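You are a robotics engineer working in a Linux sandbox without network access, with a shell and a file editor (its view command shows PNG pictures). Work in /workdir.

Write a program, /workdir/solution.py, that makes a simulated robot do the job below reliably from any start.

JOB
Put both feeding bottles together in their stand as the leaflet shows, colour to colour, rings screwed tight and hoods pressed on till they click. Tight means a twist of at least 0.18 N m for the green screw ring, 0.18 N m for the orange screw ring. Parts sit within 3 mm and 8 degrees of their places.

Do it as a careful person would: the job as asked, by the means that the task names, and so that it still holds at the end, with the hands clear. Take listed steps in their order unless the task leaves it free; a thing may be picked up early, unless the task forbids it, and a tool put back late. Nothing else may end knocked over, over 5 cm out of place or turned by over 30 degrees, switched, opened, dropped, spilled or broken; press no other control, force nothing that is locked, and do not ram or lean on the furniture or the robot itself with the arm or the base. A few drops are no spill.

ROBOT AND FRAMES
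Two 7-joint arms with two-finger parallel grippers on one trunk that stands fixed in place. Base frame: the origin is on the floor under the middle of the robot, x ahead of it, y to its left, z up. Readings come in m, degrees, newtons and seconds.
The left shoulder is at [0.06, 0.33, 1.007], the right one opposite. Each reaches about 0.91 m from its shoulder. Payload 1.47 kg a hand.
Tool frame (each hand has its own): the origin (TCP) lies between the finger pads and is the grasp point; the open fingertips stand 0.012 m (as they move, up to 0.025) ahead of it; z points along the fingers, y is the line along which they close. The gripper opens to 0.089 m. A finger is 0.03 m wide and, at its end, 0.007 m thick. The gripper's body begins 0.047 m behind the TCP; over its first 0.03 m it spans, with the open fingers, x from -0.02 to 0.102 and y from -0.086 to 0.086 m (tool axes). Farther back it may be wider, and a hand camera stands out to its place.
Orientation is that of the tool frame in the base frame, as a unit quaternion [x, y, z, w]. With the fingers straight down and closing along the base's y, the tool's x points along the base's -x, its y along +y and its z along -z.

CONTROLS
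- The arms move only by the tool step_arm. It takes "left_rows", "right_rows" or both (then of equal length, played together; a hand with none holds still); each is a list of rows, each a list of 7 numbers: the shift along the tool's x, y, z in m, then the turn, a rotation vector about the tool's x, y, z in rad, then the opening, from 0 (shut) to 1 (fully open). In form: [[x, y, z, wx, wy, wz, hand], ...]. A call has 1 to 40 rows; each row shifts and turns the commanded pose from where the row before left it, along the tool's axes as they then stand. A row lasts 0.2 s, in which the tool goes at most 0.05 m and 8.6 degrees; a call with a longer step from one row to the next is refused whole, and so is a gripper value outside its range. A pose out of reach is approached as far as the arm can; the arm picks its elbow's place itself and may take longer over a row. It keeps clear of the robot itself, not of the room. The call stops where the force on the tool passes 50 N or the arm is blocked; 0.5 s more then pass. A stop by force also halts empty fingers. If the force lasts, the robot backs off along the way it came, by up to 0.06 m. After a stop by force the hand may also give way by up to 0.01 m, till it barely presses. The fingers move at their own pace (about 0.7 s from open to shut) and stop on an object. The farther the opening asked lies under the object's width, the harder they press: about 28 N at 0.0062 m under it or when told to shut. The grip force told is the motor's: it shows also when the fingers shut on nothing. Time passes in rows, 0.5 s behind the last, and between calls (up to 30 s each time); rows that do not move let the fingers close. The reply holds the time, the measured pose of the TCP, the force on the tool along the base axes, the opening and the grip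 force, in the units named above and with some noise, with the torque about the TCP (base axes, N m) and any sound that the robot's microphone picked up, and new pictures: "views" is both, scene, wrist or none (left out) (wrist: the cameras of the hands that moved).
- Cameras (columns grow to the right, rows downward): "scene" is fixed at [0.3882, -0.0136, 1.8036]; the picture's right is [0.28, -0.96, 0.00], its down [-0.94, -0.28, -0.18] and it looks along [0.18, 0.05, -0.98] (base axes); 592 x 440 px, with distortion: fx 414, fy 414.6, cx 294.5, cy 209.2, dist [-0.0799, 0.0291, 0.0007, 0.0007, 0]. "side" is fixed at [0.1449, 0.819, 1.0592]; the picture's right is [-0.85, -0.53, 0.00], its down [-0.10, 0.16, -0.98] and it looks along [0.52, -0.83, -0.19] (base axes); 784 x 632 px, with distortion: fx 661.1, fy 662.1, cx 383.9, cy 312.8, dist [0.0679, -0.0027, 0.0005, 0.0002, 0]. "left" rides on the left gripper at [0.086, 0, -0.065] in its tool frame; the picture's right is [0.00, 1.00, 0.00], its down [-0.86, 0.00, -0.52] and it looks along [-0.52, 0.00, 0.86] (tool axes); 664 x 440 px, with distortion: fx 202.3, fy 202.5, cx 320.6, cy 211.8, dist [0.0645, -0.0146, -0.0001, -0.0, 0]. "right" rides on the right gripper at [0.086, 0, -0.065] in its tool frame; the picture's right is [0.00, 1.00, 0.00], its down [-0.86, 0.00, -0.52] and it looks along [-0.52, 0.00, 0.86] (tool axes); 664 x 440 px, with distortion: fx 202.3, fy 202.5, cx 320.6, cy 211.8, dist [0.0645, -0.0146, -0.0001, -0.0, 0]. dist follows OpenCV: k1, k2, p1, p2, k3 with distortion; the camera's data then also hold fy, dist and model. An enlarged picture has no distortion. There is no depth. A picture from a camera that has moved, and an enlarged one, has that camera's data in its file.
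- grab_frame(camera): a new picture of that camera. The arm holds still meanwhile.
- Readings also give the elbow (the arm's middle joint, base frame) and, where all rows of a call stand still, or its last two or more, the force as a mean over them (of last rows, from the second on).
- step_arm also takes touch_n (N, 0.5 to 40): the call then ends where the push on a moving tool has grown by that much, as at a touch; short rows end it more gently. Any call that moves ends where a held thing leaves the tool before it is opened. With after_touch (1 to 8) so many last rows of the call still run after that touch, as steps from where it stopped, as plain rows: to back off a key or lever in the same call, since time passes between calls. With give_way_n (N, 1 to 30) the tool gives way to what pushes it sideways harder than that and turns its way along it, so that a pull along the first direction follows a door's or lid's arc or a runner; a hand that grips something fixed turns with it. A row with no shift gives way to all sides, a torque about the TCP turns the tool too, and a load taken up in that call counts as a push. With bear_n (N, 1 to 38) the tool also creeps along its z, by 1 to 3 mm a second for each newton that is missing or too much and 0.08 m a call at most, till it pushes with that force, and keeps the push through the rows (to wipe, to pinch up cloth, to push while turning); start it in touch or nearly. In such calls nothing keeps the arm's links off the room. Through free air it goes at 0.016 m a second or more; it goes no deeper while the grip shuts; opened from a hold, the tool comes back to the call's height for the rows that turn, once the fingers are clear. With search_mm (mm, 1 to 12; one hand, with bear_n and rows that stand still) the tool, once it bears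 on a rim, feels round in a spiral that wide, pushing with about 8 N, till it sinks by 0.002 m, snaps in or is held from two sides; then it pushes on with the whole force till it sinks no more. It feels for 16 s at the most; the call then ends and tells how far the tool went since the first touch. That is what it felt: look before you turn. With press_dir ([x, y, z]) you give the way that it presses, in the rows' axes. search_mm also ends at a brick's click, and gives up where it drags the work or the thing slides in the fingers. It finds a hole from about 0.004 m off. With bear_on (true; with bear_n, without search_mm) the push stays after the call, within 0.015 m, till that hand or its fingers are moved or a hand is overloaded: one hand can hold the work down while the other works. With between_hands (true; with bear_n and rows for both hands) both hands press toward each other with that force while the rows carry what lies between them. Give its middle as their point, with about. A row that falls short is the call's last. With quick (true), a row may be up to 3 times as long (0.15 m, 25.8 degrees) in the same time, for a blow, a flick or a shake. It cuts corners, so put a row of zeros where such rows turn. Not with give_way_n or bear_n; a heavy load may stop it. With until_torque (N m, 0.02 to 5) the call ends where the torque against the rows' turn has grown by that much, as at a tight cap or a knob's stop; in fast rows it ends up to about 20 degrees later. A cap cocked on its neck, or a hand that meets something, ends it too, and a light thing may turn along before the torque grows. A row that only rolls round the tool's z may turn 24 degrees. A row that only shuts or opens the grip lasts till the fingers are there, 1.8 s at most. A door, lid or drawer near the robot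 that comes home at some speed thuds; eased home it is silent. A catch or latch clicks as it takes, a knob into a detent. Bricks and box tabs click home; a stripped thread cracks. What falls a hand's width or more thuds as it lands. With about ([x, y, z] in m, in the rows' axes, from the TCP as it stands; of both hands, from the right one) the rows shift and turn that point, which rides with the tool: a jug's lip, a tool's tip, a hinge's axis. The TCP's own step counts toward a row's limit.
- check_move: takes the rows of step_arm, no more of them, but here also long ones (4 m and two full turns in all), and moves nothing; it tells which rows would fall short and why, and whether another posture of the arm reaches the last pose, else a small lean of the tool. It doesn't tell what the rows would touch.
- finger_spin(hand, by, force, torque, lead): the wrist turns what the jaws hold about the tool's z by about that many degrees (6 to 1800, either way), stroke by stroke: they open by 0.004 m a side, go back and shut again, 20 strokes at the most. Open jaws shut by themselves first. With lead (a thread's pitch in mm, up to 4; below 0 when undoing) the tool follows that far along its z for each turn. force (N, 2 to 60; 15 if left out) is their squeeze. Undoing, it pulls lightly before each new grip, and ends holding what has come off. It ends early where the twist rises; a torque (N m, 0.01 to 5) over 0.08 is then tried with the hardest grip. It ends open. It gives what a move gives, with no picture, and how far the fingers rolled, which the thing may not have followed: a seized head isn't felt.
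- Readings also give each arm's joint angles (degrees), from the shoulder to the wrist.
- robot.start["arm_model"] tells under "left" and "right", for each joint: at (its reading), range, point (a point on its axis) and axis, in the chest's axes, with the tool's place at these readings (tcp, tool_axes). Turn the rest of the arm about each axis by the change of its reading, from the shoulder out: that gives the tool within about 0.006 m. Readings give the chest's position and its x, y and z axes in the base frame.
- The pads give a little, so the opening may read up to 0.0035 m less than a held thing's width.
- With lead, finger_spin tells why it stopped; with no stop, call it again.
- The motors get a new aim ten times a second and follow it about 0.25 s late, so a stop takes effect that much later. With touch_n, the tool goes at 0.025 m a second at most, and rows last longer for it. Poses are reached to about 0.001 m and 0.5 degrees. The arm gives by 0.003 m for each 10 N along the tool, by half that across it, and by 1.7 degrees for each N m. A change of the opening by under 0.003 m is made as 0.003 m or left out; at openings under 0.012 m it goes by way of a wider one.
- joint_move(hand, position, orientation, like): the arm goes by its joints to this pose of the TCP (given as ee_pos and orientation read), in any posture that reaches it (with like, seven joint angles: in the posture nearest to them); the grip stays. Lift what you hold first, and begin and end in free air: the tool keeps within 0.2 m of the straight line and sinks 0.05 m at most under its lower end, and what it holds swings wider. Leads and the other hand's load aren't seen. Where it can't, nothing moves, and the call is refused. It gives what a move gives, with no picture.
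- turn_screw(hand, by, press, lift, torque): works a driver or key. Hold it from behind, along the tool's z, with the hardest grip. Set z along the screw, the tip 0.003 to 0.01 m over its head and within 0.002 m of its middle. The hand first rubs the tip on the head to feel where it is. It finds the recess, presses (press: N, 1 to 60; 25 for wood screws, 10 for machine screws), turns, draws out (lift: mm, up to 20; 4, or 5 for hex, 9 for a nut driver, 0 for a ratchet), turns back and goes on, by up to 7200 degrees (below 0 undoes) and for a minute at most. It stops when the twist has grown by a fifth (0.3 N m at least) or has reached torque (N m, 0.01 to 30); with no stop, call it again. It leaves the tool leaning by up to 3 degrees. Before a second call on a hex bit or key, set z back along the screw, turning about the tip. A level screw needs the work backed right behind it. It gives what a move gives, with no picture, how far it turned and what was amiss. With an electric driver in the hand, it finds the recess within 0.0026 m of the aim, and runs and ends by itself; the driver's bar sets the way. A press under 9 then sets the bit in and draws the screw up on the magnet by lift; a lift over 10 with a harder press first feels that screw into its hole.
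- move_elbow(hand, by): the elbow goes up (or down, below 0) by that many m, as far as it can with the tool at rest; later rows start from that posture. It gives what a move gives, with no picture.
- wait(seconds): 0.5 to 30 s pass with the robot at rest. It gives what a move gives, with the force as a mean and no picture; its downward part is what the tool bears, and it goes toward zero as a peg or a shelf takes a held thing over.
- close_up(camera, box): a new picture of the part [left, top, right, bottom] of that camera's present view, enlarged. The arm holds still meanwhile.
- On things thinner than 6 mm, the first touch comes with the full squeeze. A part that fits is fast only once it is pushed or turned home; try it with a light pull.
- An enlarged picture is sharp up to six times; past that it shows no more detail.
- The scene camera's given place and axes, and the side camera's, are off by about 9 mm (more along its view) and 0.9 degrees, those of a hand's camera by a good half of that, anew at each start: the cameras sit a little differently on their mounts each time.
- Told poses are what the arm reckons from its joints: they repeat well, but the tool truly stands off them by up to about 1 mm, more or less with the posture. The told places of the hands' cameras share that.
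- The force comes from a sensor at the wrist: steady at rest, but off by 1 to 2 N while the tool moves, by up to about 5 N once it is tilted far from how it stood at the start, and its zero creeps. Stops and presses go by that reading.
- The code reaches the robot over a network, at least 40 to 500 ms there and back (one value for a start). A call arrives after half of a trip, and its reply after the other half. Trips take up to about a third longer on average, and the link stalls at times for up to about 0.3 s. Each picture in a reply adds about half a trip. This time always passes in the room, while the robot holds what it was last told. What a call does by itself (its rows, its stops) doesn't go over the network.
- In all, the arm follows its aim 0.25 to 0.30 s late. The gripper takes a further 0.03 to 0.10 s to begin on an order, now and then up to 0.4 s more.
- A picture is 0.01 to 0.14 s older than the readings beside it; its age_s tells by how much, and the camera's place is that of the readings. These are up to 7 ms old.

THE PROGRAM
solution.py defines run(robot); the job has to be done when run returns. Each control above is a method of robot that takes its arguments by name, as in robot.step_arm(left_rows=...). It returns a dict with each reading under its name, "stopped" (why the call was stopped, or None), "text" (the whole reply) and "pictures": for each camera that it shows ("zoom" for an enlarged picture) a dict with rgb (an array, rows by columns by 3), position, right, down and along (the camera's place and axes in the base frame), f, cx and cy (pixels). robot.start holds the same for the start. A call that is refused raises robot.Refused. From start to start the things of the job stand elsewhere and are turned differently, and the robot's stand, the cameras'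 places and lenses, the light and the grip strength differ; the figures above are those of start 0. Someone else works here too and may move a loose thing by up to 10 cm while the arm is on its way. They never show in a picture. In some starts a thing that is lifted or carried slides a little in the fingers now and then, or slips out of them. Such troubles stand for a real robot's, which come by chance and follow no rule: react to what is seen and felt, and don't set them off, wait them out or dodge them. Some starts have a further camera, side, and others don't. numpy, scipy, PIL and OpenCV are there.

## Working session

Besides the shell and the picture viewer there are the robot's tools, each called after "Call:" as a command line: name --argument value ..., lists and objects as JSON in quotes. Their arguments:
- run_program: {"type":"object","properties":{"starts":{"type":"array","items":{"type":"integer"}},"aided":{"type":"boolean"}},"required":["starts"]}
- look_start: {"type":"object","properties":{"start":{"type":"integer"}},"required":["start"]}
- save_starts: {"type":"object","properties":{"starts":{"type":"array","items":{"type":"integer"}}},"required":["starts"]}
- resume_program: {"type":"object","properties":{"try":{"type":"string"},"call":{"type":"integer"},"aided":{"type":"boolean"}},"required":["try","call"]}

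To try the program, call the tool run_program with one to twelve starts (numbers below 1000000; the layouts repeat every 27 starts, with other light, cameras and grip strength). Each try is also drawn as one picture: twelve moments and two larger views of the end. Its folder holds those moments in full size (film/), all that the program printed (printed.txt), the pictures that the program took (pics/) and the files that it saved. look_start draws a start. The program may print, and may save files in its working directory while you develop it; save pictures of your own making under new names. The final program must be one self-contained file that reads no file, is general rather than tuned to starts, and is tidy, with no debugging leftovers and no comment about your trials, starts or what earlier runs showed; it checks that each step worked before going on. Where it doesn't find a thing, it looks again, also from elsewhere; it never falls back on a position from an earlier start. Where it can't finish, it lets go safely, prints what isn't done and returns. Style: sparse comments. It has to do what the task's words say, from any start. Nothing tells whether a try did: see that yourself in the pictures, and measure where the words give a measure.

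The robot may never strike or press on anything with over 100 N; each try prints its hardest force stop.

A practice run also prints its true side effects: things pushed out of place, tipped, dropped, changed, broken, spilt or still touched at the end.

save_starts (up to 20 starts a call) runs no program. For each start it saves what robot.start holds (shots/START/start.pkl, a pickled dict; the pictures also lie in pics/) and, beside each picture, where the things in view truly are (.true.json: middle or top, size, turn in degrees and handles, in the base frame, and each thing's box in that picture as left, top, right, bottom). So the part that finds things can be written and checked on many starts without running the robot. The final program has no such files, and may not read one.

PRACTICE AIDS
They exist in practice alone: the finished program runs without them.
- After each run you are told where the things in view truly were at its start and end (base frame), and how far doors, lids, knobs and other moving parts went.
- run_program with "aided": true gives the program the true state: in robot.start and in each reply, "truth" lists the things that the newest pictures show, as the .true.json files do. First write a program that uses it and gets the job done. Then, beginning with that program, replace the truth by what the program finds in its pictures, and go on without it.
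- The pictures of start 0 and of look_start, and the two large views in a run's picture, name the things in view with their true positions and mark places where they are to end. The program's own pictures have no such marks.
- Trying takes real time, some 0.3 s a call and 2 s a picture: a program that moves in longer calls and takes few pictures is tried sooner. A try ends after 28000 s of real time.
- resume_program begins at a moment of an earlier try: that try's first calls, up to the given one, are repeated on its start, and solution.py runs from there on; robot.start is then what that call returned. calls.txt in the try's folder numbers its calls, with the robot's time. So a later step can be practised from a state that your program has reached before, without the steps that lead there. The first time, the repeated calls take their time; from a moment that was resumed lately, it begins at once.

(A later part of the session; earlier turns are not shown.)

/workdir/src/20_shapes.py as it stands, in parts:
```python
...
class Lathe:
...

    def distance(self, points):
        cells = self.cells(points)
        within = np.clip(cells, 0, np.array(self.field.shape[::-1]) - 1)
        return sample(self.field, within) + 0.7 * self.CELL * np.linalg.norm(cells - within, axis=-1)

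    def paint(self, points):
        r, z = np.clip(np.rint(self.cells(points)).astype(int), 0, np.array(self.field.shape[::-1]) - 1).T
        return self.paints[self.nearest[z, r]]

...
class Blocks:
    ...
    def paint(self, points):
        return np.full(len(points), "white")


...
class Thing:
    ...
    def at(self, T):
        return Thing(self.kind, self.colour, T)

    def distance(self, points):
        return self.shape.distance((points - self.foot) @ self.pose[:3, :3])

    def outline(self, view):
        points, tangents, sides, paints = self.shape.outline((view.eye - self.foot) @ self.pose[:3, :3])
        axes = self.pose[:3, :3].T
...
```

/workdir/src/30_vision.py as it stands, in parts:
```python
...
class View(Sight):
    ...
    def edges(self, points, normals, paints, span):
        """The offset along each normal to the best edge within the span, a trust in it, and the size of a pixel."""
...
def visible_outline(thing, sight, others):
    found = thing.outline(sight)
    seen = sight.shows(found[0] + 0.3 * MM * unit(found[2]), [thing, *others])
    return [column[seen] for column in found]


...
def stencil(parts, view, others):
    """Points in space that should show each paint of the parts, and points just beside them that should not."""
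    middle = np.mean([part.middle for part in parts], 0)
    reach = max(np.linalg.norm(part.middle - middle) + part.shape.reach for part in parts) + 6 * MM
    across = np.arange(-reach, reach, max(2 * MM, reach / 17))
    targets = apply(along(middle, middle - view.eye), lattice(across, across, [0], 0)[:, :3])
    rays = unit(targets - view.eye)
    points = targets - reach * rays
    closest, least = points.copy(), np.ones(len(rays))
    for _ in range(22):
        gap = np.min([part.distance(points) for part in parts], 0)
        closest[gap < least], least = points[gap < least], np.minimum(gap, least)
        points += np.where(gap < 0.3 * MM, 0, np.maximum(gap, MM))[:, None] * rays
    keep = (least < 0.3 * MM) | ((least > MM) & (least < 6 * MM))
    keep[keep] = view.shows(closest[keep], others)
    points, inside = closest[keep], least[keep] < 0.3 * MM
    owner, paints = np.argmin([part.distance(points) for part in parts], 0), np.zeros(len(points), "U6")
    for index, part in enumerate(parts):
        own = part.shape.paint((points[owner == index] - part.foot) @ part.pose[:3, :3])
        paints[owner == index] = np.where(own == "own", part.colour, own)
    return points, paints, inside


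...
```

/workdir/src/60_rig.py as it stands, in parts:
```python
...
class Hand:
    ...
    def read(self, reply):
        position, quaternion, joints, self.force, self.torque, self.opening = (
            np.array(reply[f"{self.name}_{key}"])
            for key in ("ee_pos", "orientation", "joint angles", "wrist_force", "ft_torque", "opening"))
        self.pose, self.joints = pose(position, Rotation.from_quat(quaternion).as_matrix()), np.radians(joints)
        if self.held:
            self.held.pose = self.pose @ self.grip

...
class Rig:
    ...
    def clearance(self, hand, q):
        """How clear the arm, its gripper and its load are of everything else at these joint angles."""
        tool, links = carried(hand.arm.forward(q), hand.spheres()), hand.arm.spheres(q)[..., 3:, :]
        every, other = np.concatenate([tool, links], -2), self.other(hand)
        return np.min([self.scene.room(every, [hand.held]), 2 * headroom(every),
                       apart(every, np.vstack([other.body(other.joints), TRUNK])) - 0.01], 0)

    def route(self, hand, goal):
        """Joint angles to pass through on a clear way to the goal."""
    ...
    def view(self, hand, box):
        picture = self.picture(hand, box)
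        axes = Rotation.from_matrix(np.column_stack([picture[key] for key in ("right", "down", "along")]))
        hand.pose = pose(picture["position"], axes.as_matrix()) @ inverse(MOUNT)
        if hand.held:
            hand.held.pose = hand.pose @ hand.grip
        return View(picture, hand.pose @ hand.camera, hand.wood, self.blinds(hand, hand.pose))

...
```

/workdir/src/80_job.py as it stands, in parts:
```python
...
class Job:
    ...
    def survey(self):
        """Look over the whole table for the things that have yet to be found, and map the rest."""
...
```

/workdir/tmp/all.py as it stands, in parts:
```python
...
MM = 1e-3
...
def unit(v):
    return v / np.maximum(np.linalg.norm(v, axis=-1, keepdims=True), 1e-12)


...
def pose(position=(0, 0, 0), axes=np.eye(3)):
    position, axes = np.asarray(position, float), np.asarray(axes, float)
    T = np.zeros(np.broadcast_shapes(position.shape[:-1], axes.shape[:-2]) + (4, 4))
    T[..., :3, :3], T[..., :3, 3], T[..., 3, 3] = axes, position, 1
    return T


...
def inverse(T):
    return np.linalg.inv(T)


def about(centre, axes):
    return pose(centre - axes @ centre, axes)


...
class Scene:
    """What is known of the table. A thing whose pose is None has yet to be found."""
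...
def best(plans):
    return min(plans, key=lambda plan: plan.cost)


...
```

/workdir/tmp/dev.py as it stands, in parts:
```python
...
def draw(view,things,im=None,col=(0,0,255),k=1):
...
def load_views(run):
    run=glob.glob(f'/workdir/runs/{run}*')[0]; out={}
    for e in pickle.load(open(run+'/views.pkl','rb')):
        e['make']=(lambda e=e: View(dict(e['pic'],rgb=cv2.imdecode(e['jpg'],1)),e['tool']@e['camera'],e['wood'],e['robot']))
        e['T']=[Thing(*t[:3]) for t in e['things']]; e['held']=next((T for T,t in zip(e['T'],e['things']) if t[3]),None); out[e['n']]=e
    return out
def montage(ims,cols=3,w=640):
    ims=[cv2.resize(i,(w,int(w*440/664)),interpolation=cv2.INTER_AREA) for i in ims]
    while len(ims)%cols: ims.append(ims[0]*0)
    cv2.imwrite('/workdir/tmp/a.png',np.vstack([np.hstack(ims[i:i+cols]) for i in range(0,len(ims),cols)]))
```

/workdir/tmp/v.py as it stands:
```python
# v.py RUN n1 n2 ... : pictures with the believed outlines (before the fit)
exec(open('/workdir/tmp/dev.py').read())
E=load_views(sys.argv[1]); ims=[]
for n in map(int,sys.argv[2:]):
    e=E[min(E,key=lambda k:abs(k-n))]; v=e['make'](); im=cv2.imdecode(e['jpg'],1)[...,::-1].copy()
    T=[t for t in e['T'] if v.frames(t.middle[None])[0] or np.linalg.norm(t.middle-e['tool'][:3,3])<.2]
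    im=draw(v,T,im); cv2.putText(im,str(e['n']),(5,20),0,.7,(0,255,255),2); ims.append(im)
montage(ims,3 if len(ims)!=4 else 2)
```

```bash
cd /workdir && grep -v "miss\|^ *[0-9]* *\. joint" runs/021_start9/printed.txt | cut -c1-170 | sed -n '20,260p' | sed 's/\[.stopped in row/[STOP/; s/: the force on the tool changed.*//'
```

```text
 46 > add bottle green
 46  > pick right tilt 0 cost 0 w54 q[16, 27, 0, 84, 0, 69, 0] green bottle
 47   . step_ r 2 [ 470.1  -90.  1050.1] F [0.2 0.3 0.5] Tz -0.03 op 64.4 0.0  
 50   fit green bottle sup 0.77 n 251 mv [-0.1  0.1  0. ] 0.0 err [ 0.2 -0.9 -0. ] tilt 0.0/0
 51   . step_ r 12 [ 640.1 -169.   890. ] F [0.2 0.2 0.5] Tz 0.00 op 64.4 0.0  
 52   fit green bottle sup 0.85 n 253 mv [-0.   0.1  0. ] 0.0 err [ 0.2 -0.8  0. ] tilt 0.0/0
 53   . step_ r 1 [ 640.1 -169.1  890.4] F [0.5 0.  0.6] Tz 0.00 op 64.4 0.1  
 54   . step_ r 25 [ 640.2 -168.9  818.1] F [ 0.1  0.1 -0.1] Tz 0.00 op 64.4 0.1  
 55   . step_ r 2 [ 640.3 -168.4  818.6] F [-0.4 -0.6  2.3] Tz 0.01 op 54.0 22.1  
 56   . step_ r 6 [ 640.3 -168.7  848.5] F [-0.2 -0.3 -0.5] Tz 0.00 op 54.0 21.8  
 57   . step_ r 3 [ 640.1 -168.9  887.9] F [-0.2  0.1 -0.6] Tz -0.01 op 54.0 21.7  
 58   fit green bottle sup 0.83 n 172 mv [-0.1 -0.3  0.3] 0.7 err [ 0.7 -0.  -0.4] tilt 0.7/0
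 58  > seat right 
 62   fit green bottle sup 0.78 n 174 mv [ 0.6  0.6 -0.1] 0.7 err [-0.4 -0.9 -0.6] tilt 0.7/1
 62   fit green socket sup 0.94 n 106 mv [0.3 0.  0. ] 0.0 err [-0.1  0.4  0. ] tilt 0.0/0
 63   . step_ r 1 [596.6  52.  864.4] F [-0.5  0.1 -0.1] Tz 0.00 op 53.6 16.9  
 64   . step_ r 1 [596.5  51.5 864.4] F [-0.4 -0.3 -0.8] Tz 0.00 op 53.6 16.6  
 65   fit green bottle sup 0.82 n 174 mv [ 0.5  0.2 -0.1] 0.7 err [-0.4 -0.4 -0.5] tilt 0.8/0
 65   fit green socket sup 0.95 n 105 mv [-0.1  0.1  0. ] 0.0 err [-0.2  0.5  0. ] tilt 0.0/0
 66   . step_ r 1 [595.5  51.6 860.4] F [-0.2  0.2 -0.3] Tz 0.00 op 53.6 17.1  
 67   . step_ r 28 [595.6  51.7 828.8] F [0.1 0.  0.3] Tz 0.00 op 53.6 17.1  [STOP 23 (right hand)
 68   . step_ r 2 [595.6  51.7 828.7] F [0.2 0.  0.2] Tz 0.00 op 66.0 0.0  
 69   . step_ r 4 [596.   52.2 885. ] F [-0.2 -0.3 -0.4] Tz -0.01 op 66.0 0.1  
 69 > add bottle orange
 69  > pick right tilt 0 cost 0 w54 q[6, 36, 0, 71, 0, 74, 6] orange bottle
 70   . step_ r 2 [596.1  52.1 884.7] F [ 0.   0.1 -0.3] Tz -0.01 op 66.0 0.0  
 74   fit orange bottle sup 0.78 n 247 mv [-0.1  0.   0. ] 0.0 err [ 0.2 -0.3  0. ] tilt 0.0/0
 75   . step_ r 12 [ 696.2 -266.3  888.9] F [-0.5 -0.1  0.1] Tz 0.00 op 66.0 0.2  
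 76   fit orange bottle sup 0.86 n 252 mv [-0.3  0.2  0. ] 0.0 err [-0.1 -0.1  0. ] tilt 0.0/0
 77   . step_ r 1 [ 696.2 -266.3  889.3] F [-0.2  0.   0. ] Tz 0.01 op 66.0 0.1  
 78   . step_ r 24 [ 695.7 -266.2  817.1] F [0.  0.  0.5] Tz 0.00 op 66.0 0.1  
 79   . step_ r 2 [ 695.8 -266.2  817.5] F [-0.2  0.1  0.4] Tz 0.00 op 53.6 16.8  
 80   . step_ r 7 [ 695.7 -266.2  847.3] F [-0.2  0.2 -0.3] Tz -0.01 op 53.6 16.5  
 81   . step_ r 3 [ 695.8 -266.6  886.9] F [-0.1 -0.2 -0.8] Tz 0.00 op 53.6 16.6  
 82   fit orange bottle sup 0.89 n 167 mv [-0.3  0.1  0.3] 0.6 err [ 0.3  0.  -0.3] tilt 1.1/0
 82  > seat right 
 86   fit orange bottle sup 0.86 n 167 mv [-0.1  0.  -0. ] 0.0 err [ 0.  -0.1 -0.5] tilt 0.1/1
 86   fit orange socket sup 0.83 n 106 mv [ 0.3 -0.1  0. ] 0.0 err [ 0.7 -1.7  0. ] tilt 0.0/0
 87   . step_ r 1 [603.4 -39.6 863. ] F [-0.3  0.1 -0.2] Tz 0.00 op 53.6 16.9  
 88   . step_ r 1 [603.4 -39.6 863. ] F [-0.3  0.1 -0.3] Tz 0.00 op 53.6 16.9  
 89   fit orange bottle sup 0.86 n 167 mv [-0. -0. -0.] 0.0 err [-0.  -0.1 -0.5] tilt 0.1/1
 89   fit orange socket sup 0.85 n 106 mv [ 0. -0.  0.] 0.0 err [ 0.7 -1.7  0. ] tilt 0.0/0
 90   . step_ r 1 [603.6 -39.4 859.3] F [-0.3  0.4  0. ] Tz 0.00 op 53.6 16.5  
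 91   . step_ r 28 [604.1 -38.7 846.6] F [-0.5 -0.2  0.2] Tz 0.01 op 53.6 16.6  [STOP 6 (right hand)
 92   . step_ r 8 [604.1 -39.5 882.9] F [ 0.   0.  -0.2] Tz 0.00 op 53.6 17.2  
 92   !! TROUBLE the orange bottle did not go down onto its seat
 92 > recover
 93  . step_ r 14 [ 603.2  -38.7 1019.2] F [-0.1  0.2 -0.5] Tz 0.00 op 53.6 16.3  
 93 > add bottle orange
 93  > seat right 
 96   fit orange bottle sup 0.88 n 169 mv [-0.4  0.6 -0.1] 0.1 err [-0.1 -0.1 -0.5] tilt 0.2/0
 96   fit orange socket sup 0.85 n 103 mv [0.2 0.1 0. ] 0.0 err [ 0.9 -1.7  0. ] tilt 0.0/0
 97   . step_ r 1 [604.  -40.7 863. ] F [-0.1  0.1 -0.5] Tz 0.00 op 53.2 16.8  
 98   . step_ r 1 [604.  -40.5 863.1] F [ 0.  -0.2 -0.4] Tz 0.00 op 53.2 16.2  
 99   fit orange bottle sup 0.89 n 169 mv [-0.   0.1  0.1] 0.0 err [ 0.4 -0.1  0.7] tilt 0.3/0
 99   fit orange socket sup 0.88 n 103 mv [ 0.5 -0.2  0. ] 0.0 err [ 1.4 -1.9  0. ] tilt 0.0/0
100   . step_ r 1 [605.3 -40.  859.7] F [-0.6  0.1  0. ] Tz 0.01 op 53.2 16.0  
101   . step_ r 28 [605.  -40.4 842.1] F [-0.3  0.4  0.7] Tz 0.00 op 52.8 16.3  [STOP 9 (right hand)
102   . step_ r 8 [604.5 -40.2 878.5] F [ 0.1 -0.2 -0.5] Tz -0.01 op 52.8 16.1  
102   !! TROUBLE the orange bottle did not go down onto its seat
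102 > recover
103  . step_ r 15 [ 603.6  -40.7 1019.4] F [-0.4  0.  -0.2] Tz 0.00 op 52.8 16.0  
103 > add bottle orange
103  > seat right 
106   fit orange bottle sup 0.34 n 162 mv [0.  0.1 0.1] 0.2 err [-0.1 -0.8 15. ] tilt 0.1/0
106   fit orange bottle sup 0.36 n 159 mv [0.3 0.2 0.4] 0.1 err [ 0.1 -0.7 15.3] tilt 0.1/0
106   fit orange bottle sup 0.50 n 208 mv [ 3.6  2.3 -0.1] 6.5 err [-0.2 -0.8  0.7] tilt 1.6/0
106   fit orange socket sup 0.84 n 103 mv [-0.7  0.3  0. ] 0.0 err [ 0.7 -1.6  0. ] tilt 0.0/0
107   . step_ r 1 [601.8 -40.7 876.9] F [-0.3  0.2 -0.2] Tz 0.00 op 52.8 16.6  
108   . step_ r 1 [602.4 -40.3 878.1] F [ 0.1  0.1 -0.6] Tz 0.00 op 52.8 16.4  
109   fit orange bottle sup 0.85 n 210 mv [0.6 0.2 0. ] 0.9 err [ 0.6 -0.6  0.2] tilt 0.9/2
109   fit orange socket sup 0.85 n 101 mv [-0.2 -0.3  0. ] 0.0 err [ 0.5 -1.9  0. ] tilt 0.0/0
110   . step_ r 1 [602.  -40.1 873.1] F [ 0.   0.  -0.8] Tz 0.00 op 52.8 16.4  
111   . step_ r 28 [602.5 -40.2 842.1] F [-0.7  0.1  0.5] Tz 0.00 op 52.8 16.1  [STOP 22 (right hand)
112   . step_ r 2 [602.4 -40.2 842.1] F [0. 0. 0.] Tz 0.00 op 65.3 0.1  
113   . step_ r 4 [602.2 -40.5 897.7] F [-0.4  0.1 -0.2] Tz 0.01 op 65.3 0.0  
113 > add vent tube green
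113  > pick left tilt 60 cost 14 w20 q[35, -17, 1, 146, -17, 46, -103] blue vent tube
116   . step_ l 2 [ 360.3  450.2 1079.8] F [ 0.5  0.1 -0.3] Tz 0.02 op 29.6 0.1  
119   fit blue vent tube sup 0.91 n 110 mv [-0.4  0.7  0.3] 0.2 err [-0.4 -0.1  0.3] tilt 74.1/74
120   . step_ l 18 [390.9 141.2 819.7] F [ 0.6  0.1 -0.1] Tz 0.02 op 29.6 0.1  
121   fit blue vent tube sup 0.82 n 75 mv [-0.1  0.4 -0.4] 0.2 err [-0.5  0.4 -0. ] tilt 74.0/74
122   . step_ l 1 [390.7 142.1 819.8] F [ 0.5  0.1 -0.3] Tz 0.01 op 29.6 0.0  
123   . step_ l 14 [390.7 142.1 779.1] F [ 0.4  0.3 -0.2] Tz 0.00 op 29.6 0.0  
124   . step_ l 2 [390.5 142.1 779.2] F [ 0.6  0.7 -0.1] Tz 0.00 op 20.8 28.2  
125   . step_ l 6 [390.2 141.2 809.3] F [ 0.5  0.3 -0.2] Tz 0.01 op 20.8 28.2  
126   . step_ l 3 [390.2 142.3 849.3] F [ 0.7  0.2 -0.2] Tz 0.02 op 20.8 27.4  
127   fit blue vent tube sup 0.91 n 35 mv [0.2 0.1 0. ] 0.3 err [-1.1 -0.4  0.5] tilt 74.3/74
127  > seat left 
128   REFUSED joint_move joint_move was refused: it found no way there; nothing moved
128      from [ 32.  -9.   2. 151. -22.  34. -97.] to [  5.  14.   2. 133. -40. -31.  23.] dev 38 sink 0
129   REFUSED joint_move joint_move was refused: it found no way there; nothing moved
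129      from [ 32.  -9.   2. 151. -22.  34. -97.] to [ 18.   2.   2. 142. -31.   1. -37.] dev 9 sink 0
132   REFUSED joint_move joint_move was refused: it found no way there; nothing moved
132      from [ 22.   3.  -2. 142. -32.   1. -37.] to [  5.  14.   2. 133. -40. -31.  23.] dev 10 sink 0
136   fit blue vent tube sup 0.89 n 35 mv [-0.   0.  -0.1] 0.2 err [-0.7 -0.8  0.9] tilt 0.0/1
136   fit green bottle sup 0.88 n 143 mv [ 0.9 -0.7  0. ] 0.0 err [-0.4 -0.3  0. ] tilt 0.0/0
137   . step_ l 4 [587.1  58.2 968. ] F [ 0.7 -0.3 -0.2] Tz 0.00 op 20.8 28.2  
138   . step_ l 1 [588.2  58.2 969.4] F [ 0.8  0.  -0.4] Tz -0.04 op 20.8 28.0  
139   fit blue vent tube sup 0.91 n 34 mv [ 0.   0.1 -0.2] 0.2 err [-0.8 -0.2  0.7] tilt 0.2/1
139   fit green bottle sup 0.95 n 40 mv [-0.3  0.6  0. ] 0.0 err [-0.8  0.3  0. ] tilt 0.0/0
140   . step_ l 1 [587.   58.  964.5] F [ 0.4  0.  -0.3] Tz -0.02 op 20.8 28.1  
141   . step_ l 37 [587.5  57.3 898.3] F [ 0.6 -0.1  0.5] Tz -0.01 op 20.8 28.1  [STOP 32 (left hand)
142   . step_ l 2 [587.5  57.2 898.3] F [ 0.7 -0.2  0. ] Tz -0.01 op 32.4 0.0  
143   . step_ l 7 [587.6  57.9 989.5] F [ 0.9  0.2 -0.2] Tz -0.08 op 32.8 0.0  
143 > add vent tube orange
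143  > pick left tilt 75 cost 18 w20 q[5, 56, -2, 44, -13, 81, 4] blue vent tube
144   . step_ l 2 [587.7  57.9 989.9] F [ 0.8  0.1 -0.1] Tz -0.07 op 29.6 0.1  
149   fit blue vent tube sup 0.79 n 112 mv [1.  0.3 0.7] 3.0 err [ 0.6 -1.2  2.3] tilt 72.4/74
150   . step_ l 18 [757.7 339.1 824. ] F [ 0.5  0.2 -0.3] Tz 0.03 op 29.6 0.0  
151   fit blue vent tube sup 0.82 n 85 mv [-0.4  0.7 -1. ] 2.5 err [ 0.2 -0.4  1.3] tilt 74.5/74
152   . step_ l 1 [759.4 338.2 824. ] F [ 0.2  0.2 -0.6] Tz 0.01 op 29.6 0.1  
153   . step_ l 15 [757.9 337.8 777.9] F [ 0.2  0.3 -0.2] Tz 0.01 op 29.6 0.0  
154   . step_ l 2 [758.  337.9 778.2] F [0.4 0.7 0.1] Tz 0.00 op 20.8 27.6  
155   . step_ l 7 [758.8 337.7 808.9] F [ 0.2  0.4 -0.3] Tz 0.00 op 20.8 27.6  
156   . step_ l 3 [758.6 338.  848.4] F [ 0.4  0.2 -0.1] Tz 0.03 op 20.8 27.0  
157   fit blue vent tube sup 0.77 n 30 mv [-0.  -0.   0.1] 0.2 err [0.4 0.1 0.8] tilt 74.3/74
157  > seat left 
163   fit blue vent tube sup 0.90 n 30 mv [-0.1  0.1 -0.1] 0.2 err [-0.1  0.   1.1] tilt 0.4/1
163   fit orange bottle sup 0.67 n 161 mv [0.8 0.5 0. ] 0.0 err [-0.5 -0.3  0. ] tilt 0.0/0
164   . step_ l 1 [594.  -33.1 964.2] F [ 0.8  0.3 -0.6] Tz -0.08 op 20.4 28.0  
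165   . step_ l 1 [594.  -33.1 964.1] F [ 0.5  0.2 -0.6] Tz -0.06 op 20.4 27.7  
166   fit blue vent tube sup 0.97 n 30 mv [ 0.  0. -0.] 0.0 err [-0.4 -0.6  1. ] tilt 0.2/0
166   fit orange bottle sup 0.69 n 159 mv [ 0.4 -0.1  0. ] 0.0 err [-0.1 -0.4  0. ] tilt 0.0/0
167   . step_ l 1 [595.  -33.1 960.4] F [ 0.5  0.1 -0.5] Tz -0.05 op 20.4 27.8  
168   . step_ l 37 [595.  -33.5 893. ] F [0.3 0.4 0. ] Tz -0.05 op 20.4 28.2  [STOP 31 (left hand)
169   . step_ l 2 [595.1 -33.5 893. ] F [ 0.6  0.  -0.2] Tz -0.04 op 32.4 0.1  
170   . step_ l 7 [595.3 -34.1 985.1] F [0.7 0.  0. ] Tz -0.05 op 32.4 0.0  
170 > add teat green
170  > pick left tilt 0 cost 0 w31 q[43, 10, 0, 117, 0, 54, -2] tan teat
171   . step_ l 2 [595.6 -34.  985. ] F [ 0.7  0.1 -0.1] Tz -0.05 op 41.2 0.0  
176   fit tan teat sup 0.89 n 93 mv [-0.4  0.5  0. ] 0.0 err [-0.6 -0.2  0. ] tilt 0.0/0
177   . step_ l 17 [427.2  -7.  817.4] F [ 0.1 -0.5 -0.4] Tz 0.00 op 41.2 0.0  
178   fit tan teat sup 0.89 n 82 mv [ 0.5 -0.2  0. ] 0.0 err [-0.1 -0.4  0. ] tilt 0.0/0
179   . step_ l 1 [427.   -6.8 817. ] F [ 0.1  0.2 -0.1] Tz 0.01 op 41.2 0.1  
180   . step_ l 17 [426.8  -6.9 769.3] F [ 0.   0.3 -0.1] Tz -0.01 op 41.2 0.1  
181   . step_ l 2 [426.8  -6.9 769.6] F [0.  0.3 0.5] Tz -0.01 op 26.4 4.4  
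182   . step_ l 6 [426.8  -6.4 799.8] F [ 0.3  0.1 -0.5] Tz 0.01 op 26.4 4.8  
183   . step_ l 3 [426.8  -6.8 839.3] F [ 0.   0.2 -0.2] Tz -0.01 op 26.4 4.3  
184   fit tan teat sup 0.31 n 38 mv [-0.1  0.1  0.1] 0.2 err [-0.   0.1 -0.2] tilt 0.4/0
184   fit tan teat sup 0.39 n 42 mv [-1.6  2.  -2.9] 2.8 err [-1.5  2.1 -3.1] tilt 2.7/0
184   fit tan teat sup 0.45 n 41 mv [-0.   0.3  0. ] 3.7 err [-3.5  4.  -6.5] tilt 7.7/0
184  > seat left 
188   fit tan teat sup 0.54 n 41 mv [ 0.  -0.1 -0.1] 0.0 err [-5.8  2.8 -6.1] tilt 0.1/8
188   fit tan teat sup 0.65 n 40 mv [-0.6  0.8  0.5] 2.2 err [-6.4  3.7 -5.4] tilt 2.2/8
188   fit tan teat sup 0.57 n 39 mv [0.6 0.1 1.2] 4.3 err [-8.8  5.1 -6.9] tilt 11.7/8
188   fit green bottle sup 0.73 n 161 mv [ 0.2 -0.4  0. ] 0.0 err [-0.6 -0.2  0. ] tilt 0.0/0
189   . step_ l 1 [603.8  48.3 930.3] F [ 0.2  0.2 -0.2] Tz 0.01 op 26.4 4.6  
190   . step_ l 1 [603.8  48.3 930.3] F [ 0.2  0.4 -0.1] Tz 0.02 op 26.4 4.6  
191   fit tan teat sup 0.51 n 41 mv [ 0.  -0.1 -0.1] 0.1 err [-5.8  2.8 -6.2] tilt 0.1/8
191   fit tan teat sup 0.72 n 39 mv [-0.9  1.1  0.4] 2.4 err [-6.7  3.9 -5.7] tilt 2.5/8
191   fit tan teat sup 0.74 n 39 mv [ 2.3 -0.7  1.6] 0.3 err [-9.2  5.4 -7.8] tilt 4.3/8
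191   fit green bottle sup 0.74 n 164 mv [0. 0. 0.] 0.0 err [-0.5 -0.1  0. ] tilt 0.0/0
192   . step_ l 1 [608.7  44.6 926.8] F [0.4 0.1 0. ] Tz 0.02 op 26.4 4.6  
193   . step_ l 25 [609.   44.8 908.8] F [0.4 0.4 0.1] Tz 0.02 op 26.4 5.1  [STOP 19 (left hand)
194   . step_ l 2 [609.   44.8 908.8] F [ 0.4  0.4 -0.1] Tz 0.02 op 38.0 0.1  
195   . step_ l 3 [608.5  44.9 953.3] F [ 0.4  0.4 -0.5] Tz 0.02 op 38.0 0.1  
195 > add teat orange
195  > pick left tilt 0 cost 1 w31 q[19, 45, 0, 63, 0, 72, -26] tan teat
196   . step_ l 2 [608.2  44.4 953.1] F [ 0.1  0.4 -0.2] Tz 0.02 op 40.8 0.0  
200   fit tan teat sup 0.85 n 91 mv [-1.   0.7  0. ] 0.0 err [-1.5 -0.   0. ] tilt 0.0/0
201   . step_ l 17 [692.  113.3 817.1] F [ 0.4  0.3 -0.1] Tz 0.01 op 40.8 0.1  
202   fit tan teat sup 0.83 n 82 mv [ 0.4 -0.5  0. ] 0.0 err [-1.1 -0.5  0. ] tilt 0.0/0
203   . step_ l 1 [692.4 112.2 817.5] F [ 0.1  0.3 -0.2] Tz 0.01 op 40.8 0.1  
204   . step_ l 17 [692.8 113.3 769.7] F [ 0.4  0.4 -0.3] Tz 0.01 op 40.8 0.0  
205   . step_ l 2 [692.8 113.1 770.2] F [0.3 0.4 0.5] Tz 0.00 op 26.0 4.8  
206   . step_ l 6 [693.2 112.6 800.4] F [ 0.3  0.3 -0.5] Tz 0.00 op 26.0 4.9  
207   . step_ l 3 [692.4 113.1 839.1] F [ 0.4 -0.1 -0.2] Tz 0.00 op 26.0 5.2  
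208   fit tan teat sup 0.32 n 40 mv [ 0.   0.1 -0. ] 0.1 err [-0.5  0.6 -0. ] tilt 0.1/0
208   fit tan teat sup 0.38 n 42 mv [-1.7  1.7 -2.6] 3.6 err [-2.2  2.2 -2.6] tilt 3.7/0
208   fit tan teat sup 0.44 n 41 mv [-0.9  1.3  0.4] 2.9 err [-6.   6.5 -7.5] tilt 17.2/0
208  > seat left 
212   fit tan teat sup 0.76 n 41 mv [ 0.1 -0.   0.2] 0.0 err [ 5.4  8.7 -4.3] tilt 0.1/17
212   fit orange bottle sup 0.75 n 157 mv [-0.3  0.1  0. ] 0.0 err [-0.4 -0.2  0. ] tilt 0.0/0
213   . step_ l 1 [598.2 -49.9 930.6] F [ 0.2  0.5 -0.1] Tz -0.01 op 26.0 5.1  
214   . step_ l 1 [598.2 -49.8 928.8] F [ 0.2  0.7 -0.3] Tz 0.00 op 26.0 5.1  
215   fit tan teat sup 0.73 n 41 mv [ 0.1 -0.   0.1] 0.0 err [ 5.6  8.4 -4.1] tilt 0.1/17
215   fit tan teat sup 0.86 n 43 mv [-0.2 -0.6  0.5] 2.1 err [ 5.2  7.8 -3.7] tilt 2.2/17
215   fit tan teat sup 0.59 n 42 mv [-0.4 -1.2  1.2] 3.1 err [ 6.2  9.2 -4.5] tilt 4.8/17
215   fit orange bottle sup 0.78 n 157 mv [0. 0. 0.] 0.0 err [-0.4 -0.2  0. ] tilt 0.0/0
216   . step_ l 1 [598.1 -48.6 925.9] F [ 0.4  0.6 -0.4] Tz 0.00 op 26.0 4.9  
217   . step_ l 25 [598.5 -48.3 910.9] F [ 0.2  0.4 -0.5] Tz 0.00 op 26.0 5.0  [STOP 16 (left hand)
218   . step_ l 5 [598.8 -47.9 935.1] F [ 0.2  0.  -0.6] Tz 0.02 op 26.0 5.0  
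218   !! TROUBLE the tan teat did not go down onto its seat
218 > recover
219  . step_ l 5 [598.9 -47.5 976.2] F [-0.1  0.5 -0.3] Tz -0.01 op 26.0 4.5  
219 > add teat orange
219  > seat left 
220   REFUSED joint_move joint_move was refused: it found no way there; nothing moved
220      from [ 39.  44.   3.  54. -17.  86. -77.] to [27. 41.  1. 65. 15. 75. 84.] dev 9 sink 0
224   fit tan teat sup 0.23 n 43 mv [-0. -0.  0.] 0.0 err [-5.5 -7.8 -3.1] tilt 0.2/16
224   fit tan teat sup 0.53 n 42 mv [-0.   0.1 -1.5] 1.8 err [-5.4 -7.7 -4.7] tilt 2.0/16
224   fit tan teat sup 0.47 n 43 mv [ 0.   0.3 -0. ] 1.0 err [ -9.9 -15.2 -11.9] tilt 2.8/16
224   fit orange bottle sup 0.68 n 165 mv [-0.3 -0.7  0. ] 0.0 err [-0.6 -0.9  0. ] tilt 0.0/0
225   . step_ l 1 [610.1 -31.2 931.9] F [ 0.3  0.2 -0.3] Tz -0.01 op 26.0 4.8  
226   . step_ l 1 [610.2 -31.2 931.5] F [ 0.2  0.2 -0.2] Tz 0.00 op 26.0 4.7  
227   fit tan teat sup 0.58 n 43 mv [ 0.   0.  -0.1] 0.0 err [-5.9 -8.4 -4.7] tilt 0.2/14
227   fit tan teat sup 0.50 n 43 mv [-0.5 -0.8 -1.4] 3.8 err [-6.5 -9.3 -6. ] tilt 4.0/14
227   fit tan teat sup 0.48 n 44 mv [-0.4 -0.7  1.7] 1.3 err [ -9.6 -14.7  -8.2] tilt 10.6/14
227   fit orange bottle sup 0.71 n 161 mv [-0.1 -0.1 -0. ] 0.0 err [-0.7 -1.1  0. ] tilt 0.0/0
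228   . step_ l 1 [610.2 -31.4 926.9] F [ 0.2  0.1 -0.2] Tz -0.01 op 26.0 4.2  
229   . step_ l 25 [610.5 -31.4 911.9] F [0.4 0.3 0. ] Tz 0.00 op 26.0 4.4  [STOP 18 (left hand)
230   . step_ l 5 [610.3 -31.5 936.8] F [ 0.2  0.4 -0.4] Tz 0.00 op 26.0 4.3  
230   !! TROUBLE the tan teat did not go down onto its seat
230 > recover
231  . step_ l 5 [610.  -30.8 978.7] F [ 0.4  0.1 -0.2] Tz -0.01 op 26.0 4.6  
231 > add teat orange
231  > seat left 
232   REFUSED joint_move joint_move was refused: it found no way there; nothing moved
232      from [29. 41. -0. 57. 13. 83. 87.] to [ 39.  38.   0.  70. -14.  71. -91.] dev 7 sink 0
236   fit tan teat sup 0.67 n 43 mv [-0.2 -0.  -0.2] 0.0 err [ 6.9  6.6 -5.2] tilt 0.1/16
236   fit tan teat sup 0.77 n 43 mv [-0.4  0.1 -0.2] 2.0 err [ 6.7  6.7 -5.3] tilt 2.0/16
236   fit tan teat sup 0.65 n 46 mv [-1.8 -1.4  1.1] 2.4 err [ 7.8  7.8 -6.1] tilt 2.4/16
236   fit orange bottle sup 0.73 n 165 mv [0.4 0.7 0. ] 0.0 err [-0.3 -0.4  0. ] tilt 0.0/0
237   . step_ l 1 [597.4 -45.8 931.4] F [ 0.4  0.3 -0.3] Tz 0.00 op 26.0 4.6  
238   . step_ l 1 [597.3 -46.  931.5] F [ 0.3  0.4 -0.3] Tz -0.01 op 26.0 4.5  
239   fit tan teat sup 0.70 n 43 mv [-0.1  0.  -0.1] 0.0 err [ 7.6  7.1 -5.3] tilt 0.1/16
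239   fit tan teat sup 0.79 n 41 mv [-0.4  0.   0.1] 2.8 err [ 7.4  7.1 -5.1] tilt 2.8/16
239   fit tan teat sup 0.56 n 43 mv [-1.8 -1.5  1.7] 1.9 err [ 9.4  8.9 -6.4] tilt 1.9/16
239   fit orange bottle sup 0.76 n 159 mv [-0.1  0.3  0. ] 0.0 err [-0.4 -0.1  0. ] tilt 0.0/0
240   . step_ l 1 [596.3 -46.3 928.4] F [0.3 0.6 0. ] Tz -0.01 op 26.0 4.5  
241   . step_ l 25 [597.5 -46.2 911.3] F [ 0.2  0.8 -0.5] Tz -0.02 op 30.0 13.6  [STOP 18 (left hand)
242   . step_ l 5 [597.  -45.7 936.1] F [ 0.   0.7 -0.1] Tz -0.02 op 30.8 17.4  
242   !! TROUBLE the tan teat did not go down onto its seat
242 > recover
243  . step_ l 5 [597.1 -45.5 978.4] F [ 0.4  0.3 -0.3] Tz -0.01 op 30.8 17.1  
243 > add teat orange
243  > seat left 
246   fit tan teat sup 0.67 n 51 mv [ 0.   0.1 -0. ] 0.1 err [ 9.5 -3.2 -5.7] tilt 0.2/18
246   fit tan teat sup 0.54 n 50 mv [-2.9  0.8  2.2] 0.9 err [ 6.6 -2.5 -3.5] tilt 1.0/18
246   fit tan teat sup 0.44 n 49 mv [-2.9  0.6  2.3] 4.4 err [ 8.9 -3.3 -4.9] tilt 4.2/18
246   fit orange bottle sup 0.76 n 164 mv [ 0.3 -0.5  0. ] 0.0 err [-0.1 -0.6  0. ] tilt 0.0/0
247   . step_ l 1 [594.7 -36.  931.7] F [ 0.5  0.5 -0.3] Tz -0.02 op 30.8 17.2  
248   . step_ l 1 [594.9 -37.2 931.9] F [0.3 0.3 0. ] Tz -0.01 op 30.8 16.7  
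249   fit tan teat sup 0.62 n 51 mv [-0.   0.1 -0. ] 0.0 err [ 9.4 -3.2 -5.6] tilt 0.2/18
249   fit tan teat sup 0.50 n 51 mv [-3.   0.7  2.3] 0.9 err [ 6.4 -2.6 -3.2] tilt 1.1/18
249   fit tan teat sup 0.65 n 48 mv [-3.5  1.   2.9] 0.7 err [ 5.  -2.1 -2.4] tilt 4.9/18
249   fit orange bottle sup 0.80 n 159 mv [-0.1 -0.   0. ] 0.0 err [-0.2 -0.6  0. ] tilt 0.0/0
250   . step_ l 1 [595.  -36.2 928.4] F [ 0.3  0.1 -0.5] Tz -0.01 op 30.8 17.4  
251   . step_ l 25 [595.7 -37.  910.3] F [0.6 0.4 0.6] Tz -0.01 op 30.8 17.0  [STOP 20 (left hand)
252   . step_ l 2 [595.7 -37.  910.2] F [0.4 0.3 0.1] Tz -0.02 op 43.2 0.0  
```

```bash
cd /workdir && python tmp/v.py 021_start9 178 184 188 191 208 106 89 139 166
```

```text
(no output)
```

View /workdir/tmp/a.png

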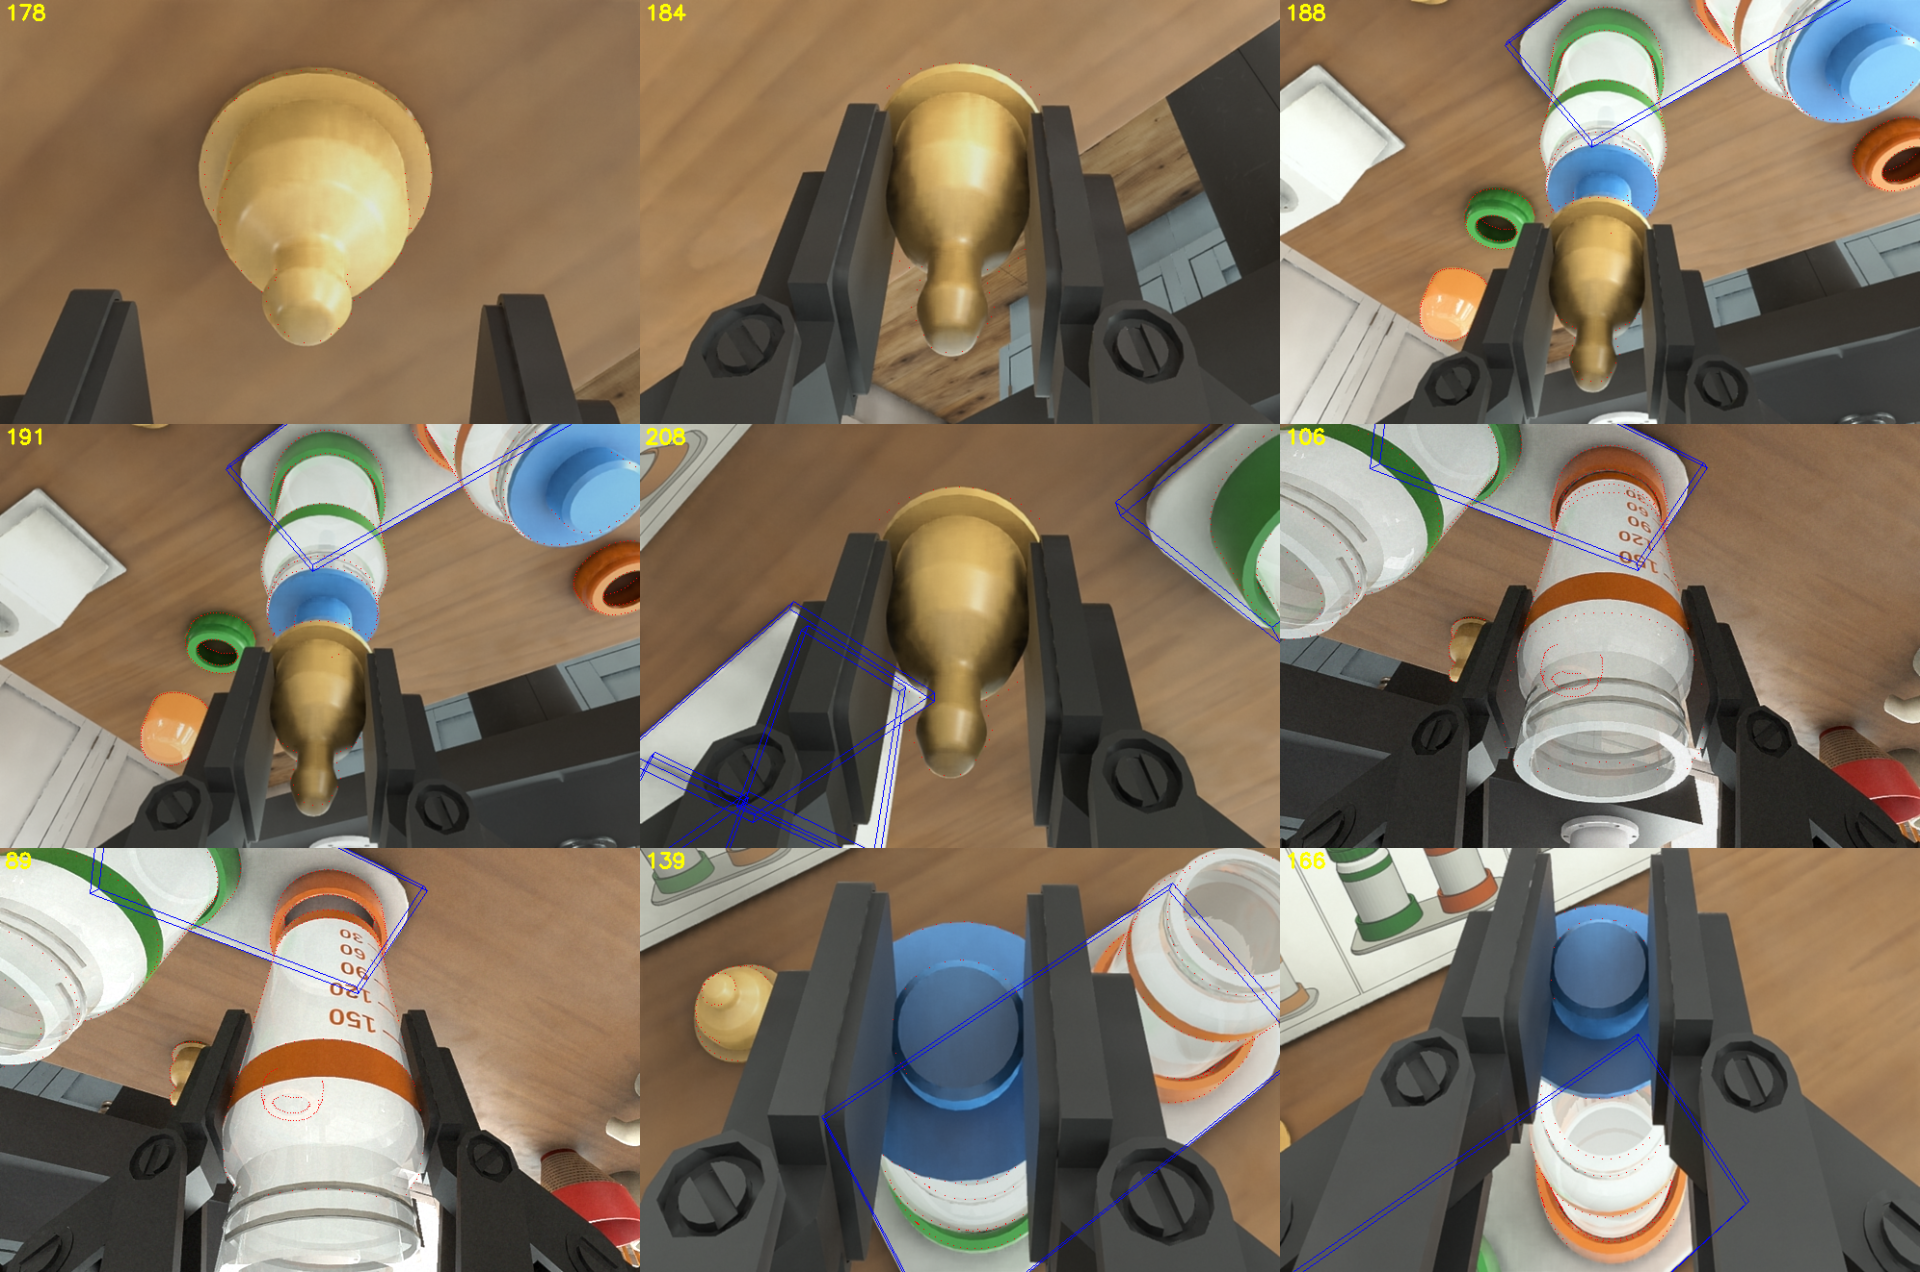

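```bash
cd /workdir
python - <<'E'
import re
s=open('/workdir/src/20_shapes.py').read()
s=s.replace('''        return self.shape.distance((points - self.foot) @ self.pose[:3, :3])

    def outline(self, view):
        points, tangents, sides, paints = self.shape.outline((view.eye - self.foot) @ self.pose[:3, :3])''','''        return self.shape.distance(self.local(points))

    def outline(self, view):
        points, tangents, sides, paints = self.shape.outline(self.local(view.eye))''')
s=s.replace('''    def distance(self, points):
        return self.shape.distance(self.local''','''    def local(self, points):
        return (points - self.foot) @ inverse(self.pose[:3, :3]).T

    def distance(self, points):
        return self.shape.distance(self.local''')
open('/workdir/src/20_shapes.py','w').write(s)
s=open('/workdir/src/30_vision.py').read()
s=s.replace("part.shape.paint((points[owner == index] - part.foot) @ part.pose[:3, :3])","part.shape.paint(part.local(points[owner == index]))")
open('/workdir/src/30_vision.py','w').write(s)
E
cat > tmp/t12.py <<'E'
exec(open('/workdir/tmp/dev.py').read())
E=load_views('021_start9'); ims=[]
for n in (184,208):
    e=E[n]; v=e['make'](); held=e['held']
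    t=min([t for t in e['truth'] if t['name']=='teat'],key=lambda t:np.linalg.norm(t['centre']-held.middle)); print(t, e['opening'])
    R=e['tool'][:3,:3]; best=[]
    for sx in np.arange(.96,1.2,.02):
      for sy in np.arange(.78,1.0,.02):
        for sz in (1,1.03,1.06):
            c=held.middle; T=about(c,R@np.diag([sx,sy,sz])@R.T)@held.pose
            th=held.at(T); p,tg,sd,pt=visible_outline(th,v,[]); nr=unit(np.cross(tg,p-v.eye)); nr*=np.sign(np.sum(nr*sd,1))[:,None]
            off,tr,px=v.edges(p,nr,None,1.5*MM); best.append((np.mean(tr*np.exp(-(off/(.4*MM))**2)),sx,sy,sz,T))
    best.sort(key=lambda b:-b[0]); print([np.round(b[:4],2).tolist() for b in best[:6]])
    im=cv2.imdecode(e['jpg'],1)[...,::-1].copy(); im=cv2.resize(im,None,fx=2,fy=2); ims.append(draw(v,[held.at(best[0][4])],im,k=2))
montage(ims,2,1000)
E
python tmp/t12.py
```

```text
{'name': 'teat', 'centre': [0.426, -0.007, 0.831], 'size': [0.04, 0.04, 0.042], 'yaw': -98.0, 'tilt': 0, 'foot_top_z': [0.81, 0.852]} 0.0264
[[0.66, 0.98, 0.84, 1.03], [0.63, 0.96, 0.84, 1.03], [0.62, 0.98, 0.82, 1.03], [0.6, 0.96, 0.86, 1.03], [0.6, 0.96, 0.84, 1.06], [0.59, 1.0, 0.84, 1.0]]
{'name': 'teat', 'centre': [0.693, 0.112, 0.83], 'size': [0.04, 0.04, 0.042], 'yaw': 168.0, 'tilt': 0, 'foot_top_z': [0.809, 0.851]} 0.026
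[[0.67, 0.98, 0.84, 1.03], [0.66, 1.0, 0.84, 1.0], [0.66, 0.96, 0.84, 1.06], [0.64, 0.96, 0.82, 1.06], [0.63, 1.0, 0.86, 1.0], [0.63, 0.98, 0.86, 1.03]]
```

View /workdir/tmp/a.png

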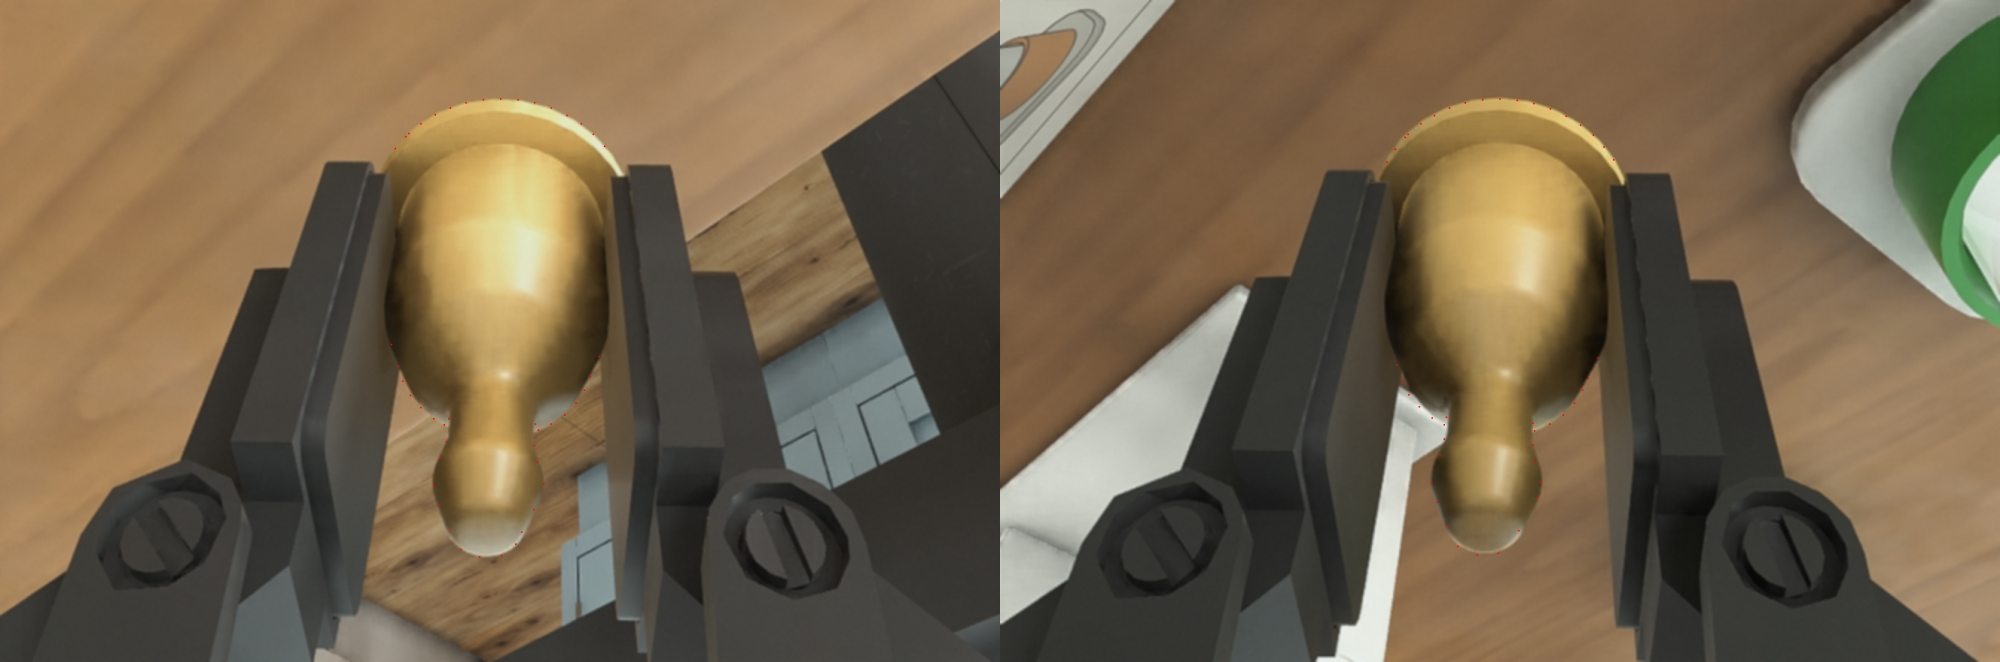

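```bash
cd /workdir && cat > tmp/t13.py <<'E'
exec(open('/workdir/tmp/dev.py').read())
class R: pass
S=[(s,pickle.load(open(f'/workdir/runs/019_start{s}/survey.pkl','rb'))[1]) for s in range(54,66)]+[(s,pickle.load(open(f'/workdir/shots/{s}/start.pkl','rb'))) for s in range(27)]
sc=Scene()
for s,st in S:
    r=R(); r.start=st; rig=Rig(r,sc); out=[]
    for h in rig.hands[::-1]:
        try: w=rig.route(h,h.parking); out.append(len(w))
        except Trouble: out.append('FAIL')
    h=rig.hands[1]
    print(s,out,np.round(rig.hands[0].pose[:3,3],3),np.round(h.pose[:3,3],3),np.degrees(h.joints).round(),np.round(st['chest position'],3),rig.clearance(h,np.array([h.joints,h.parking]))/MM)
E
python tmp/t13.py | cut -c1-170
```

```text
Traceback (most recent call last):
  File "/workdir/tmp/t13.py", line 6, in <module>
    r=R(); r.start=st; rig=Rig(r,sc); out=[]
                           ~~~^^^^^^
  File "/workdir/tmp/all.py", line 821, in __init__
    self.hands = [Hand(robot.start, name) for name in HANDS]
                  ~~~~^^^^^^^^^^^^^^^^^^^
  File "/workdir/tmp/all.py", line 790, in __init__
    self.arm, self.lens = Arm(start, name), start["pictures"][name]
                                            ~~~~~^^^^^^^^^^^^
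KeyError: 'pictures'
```

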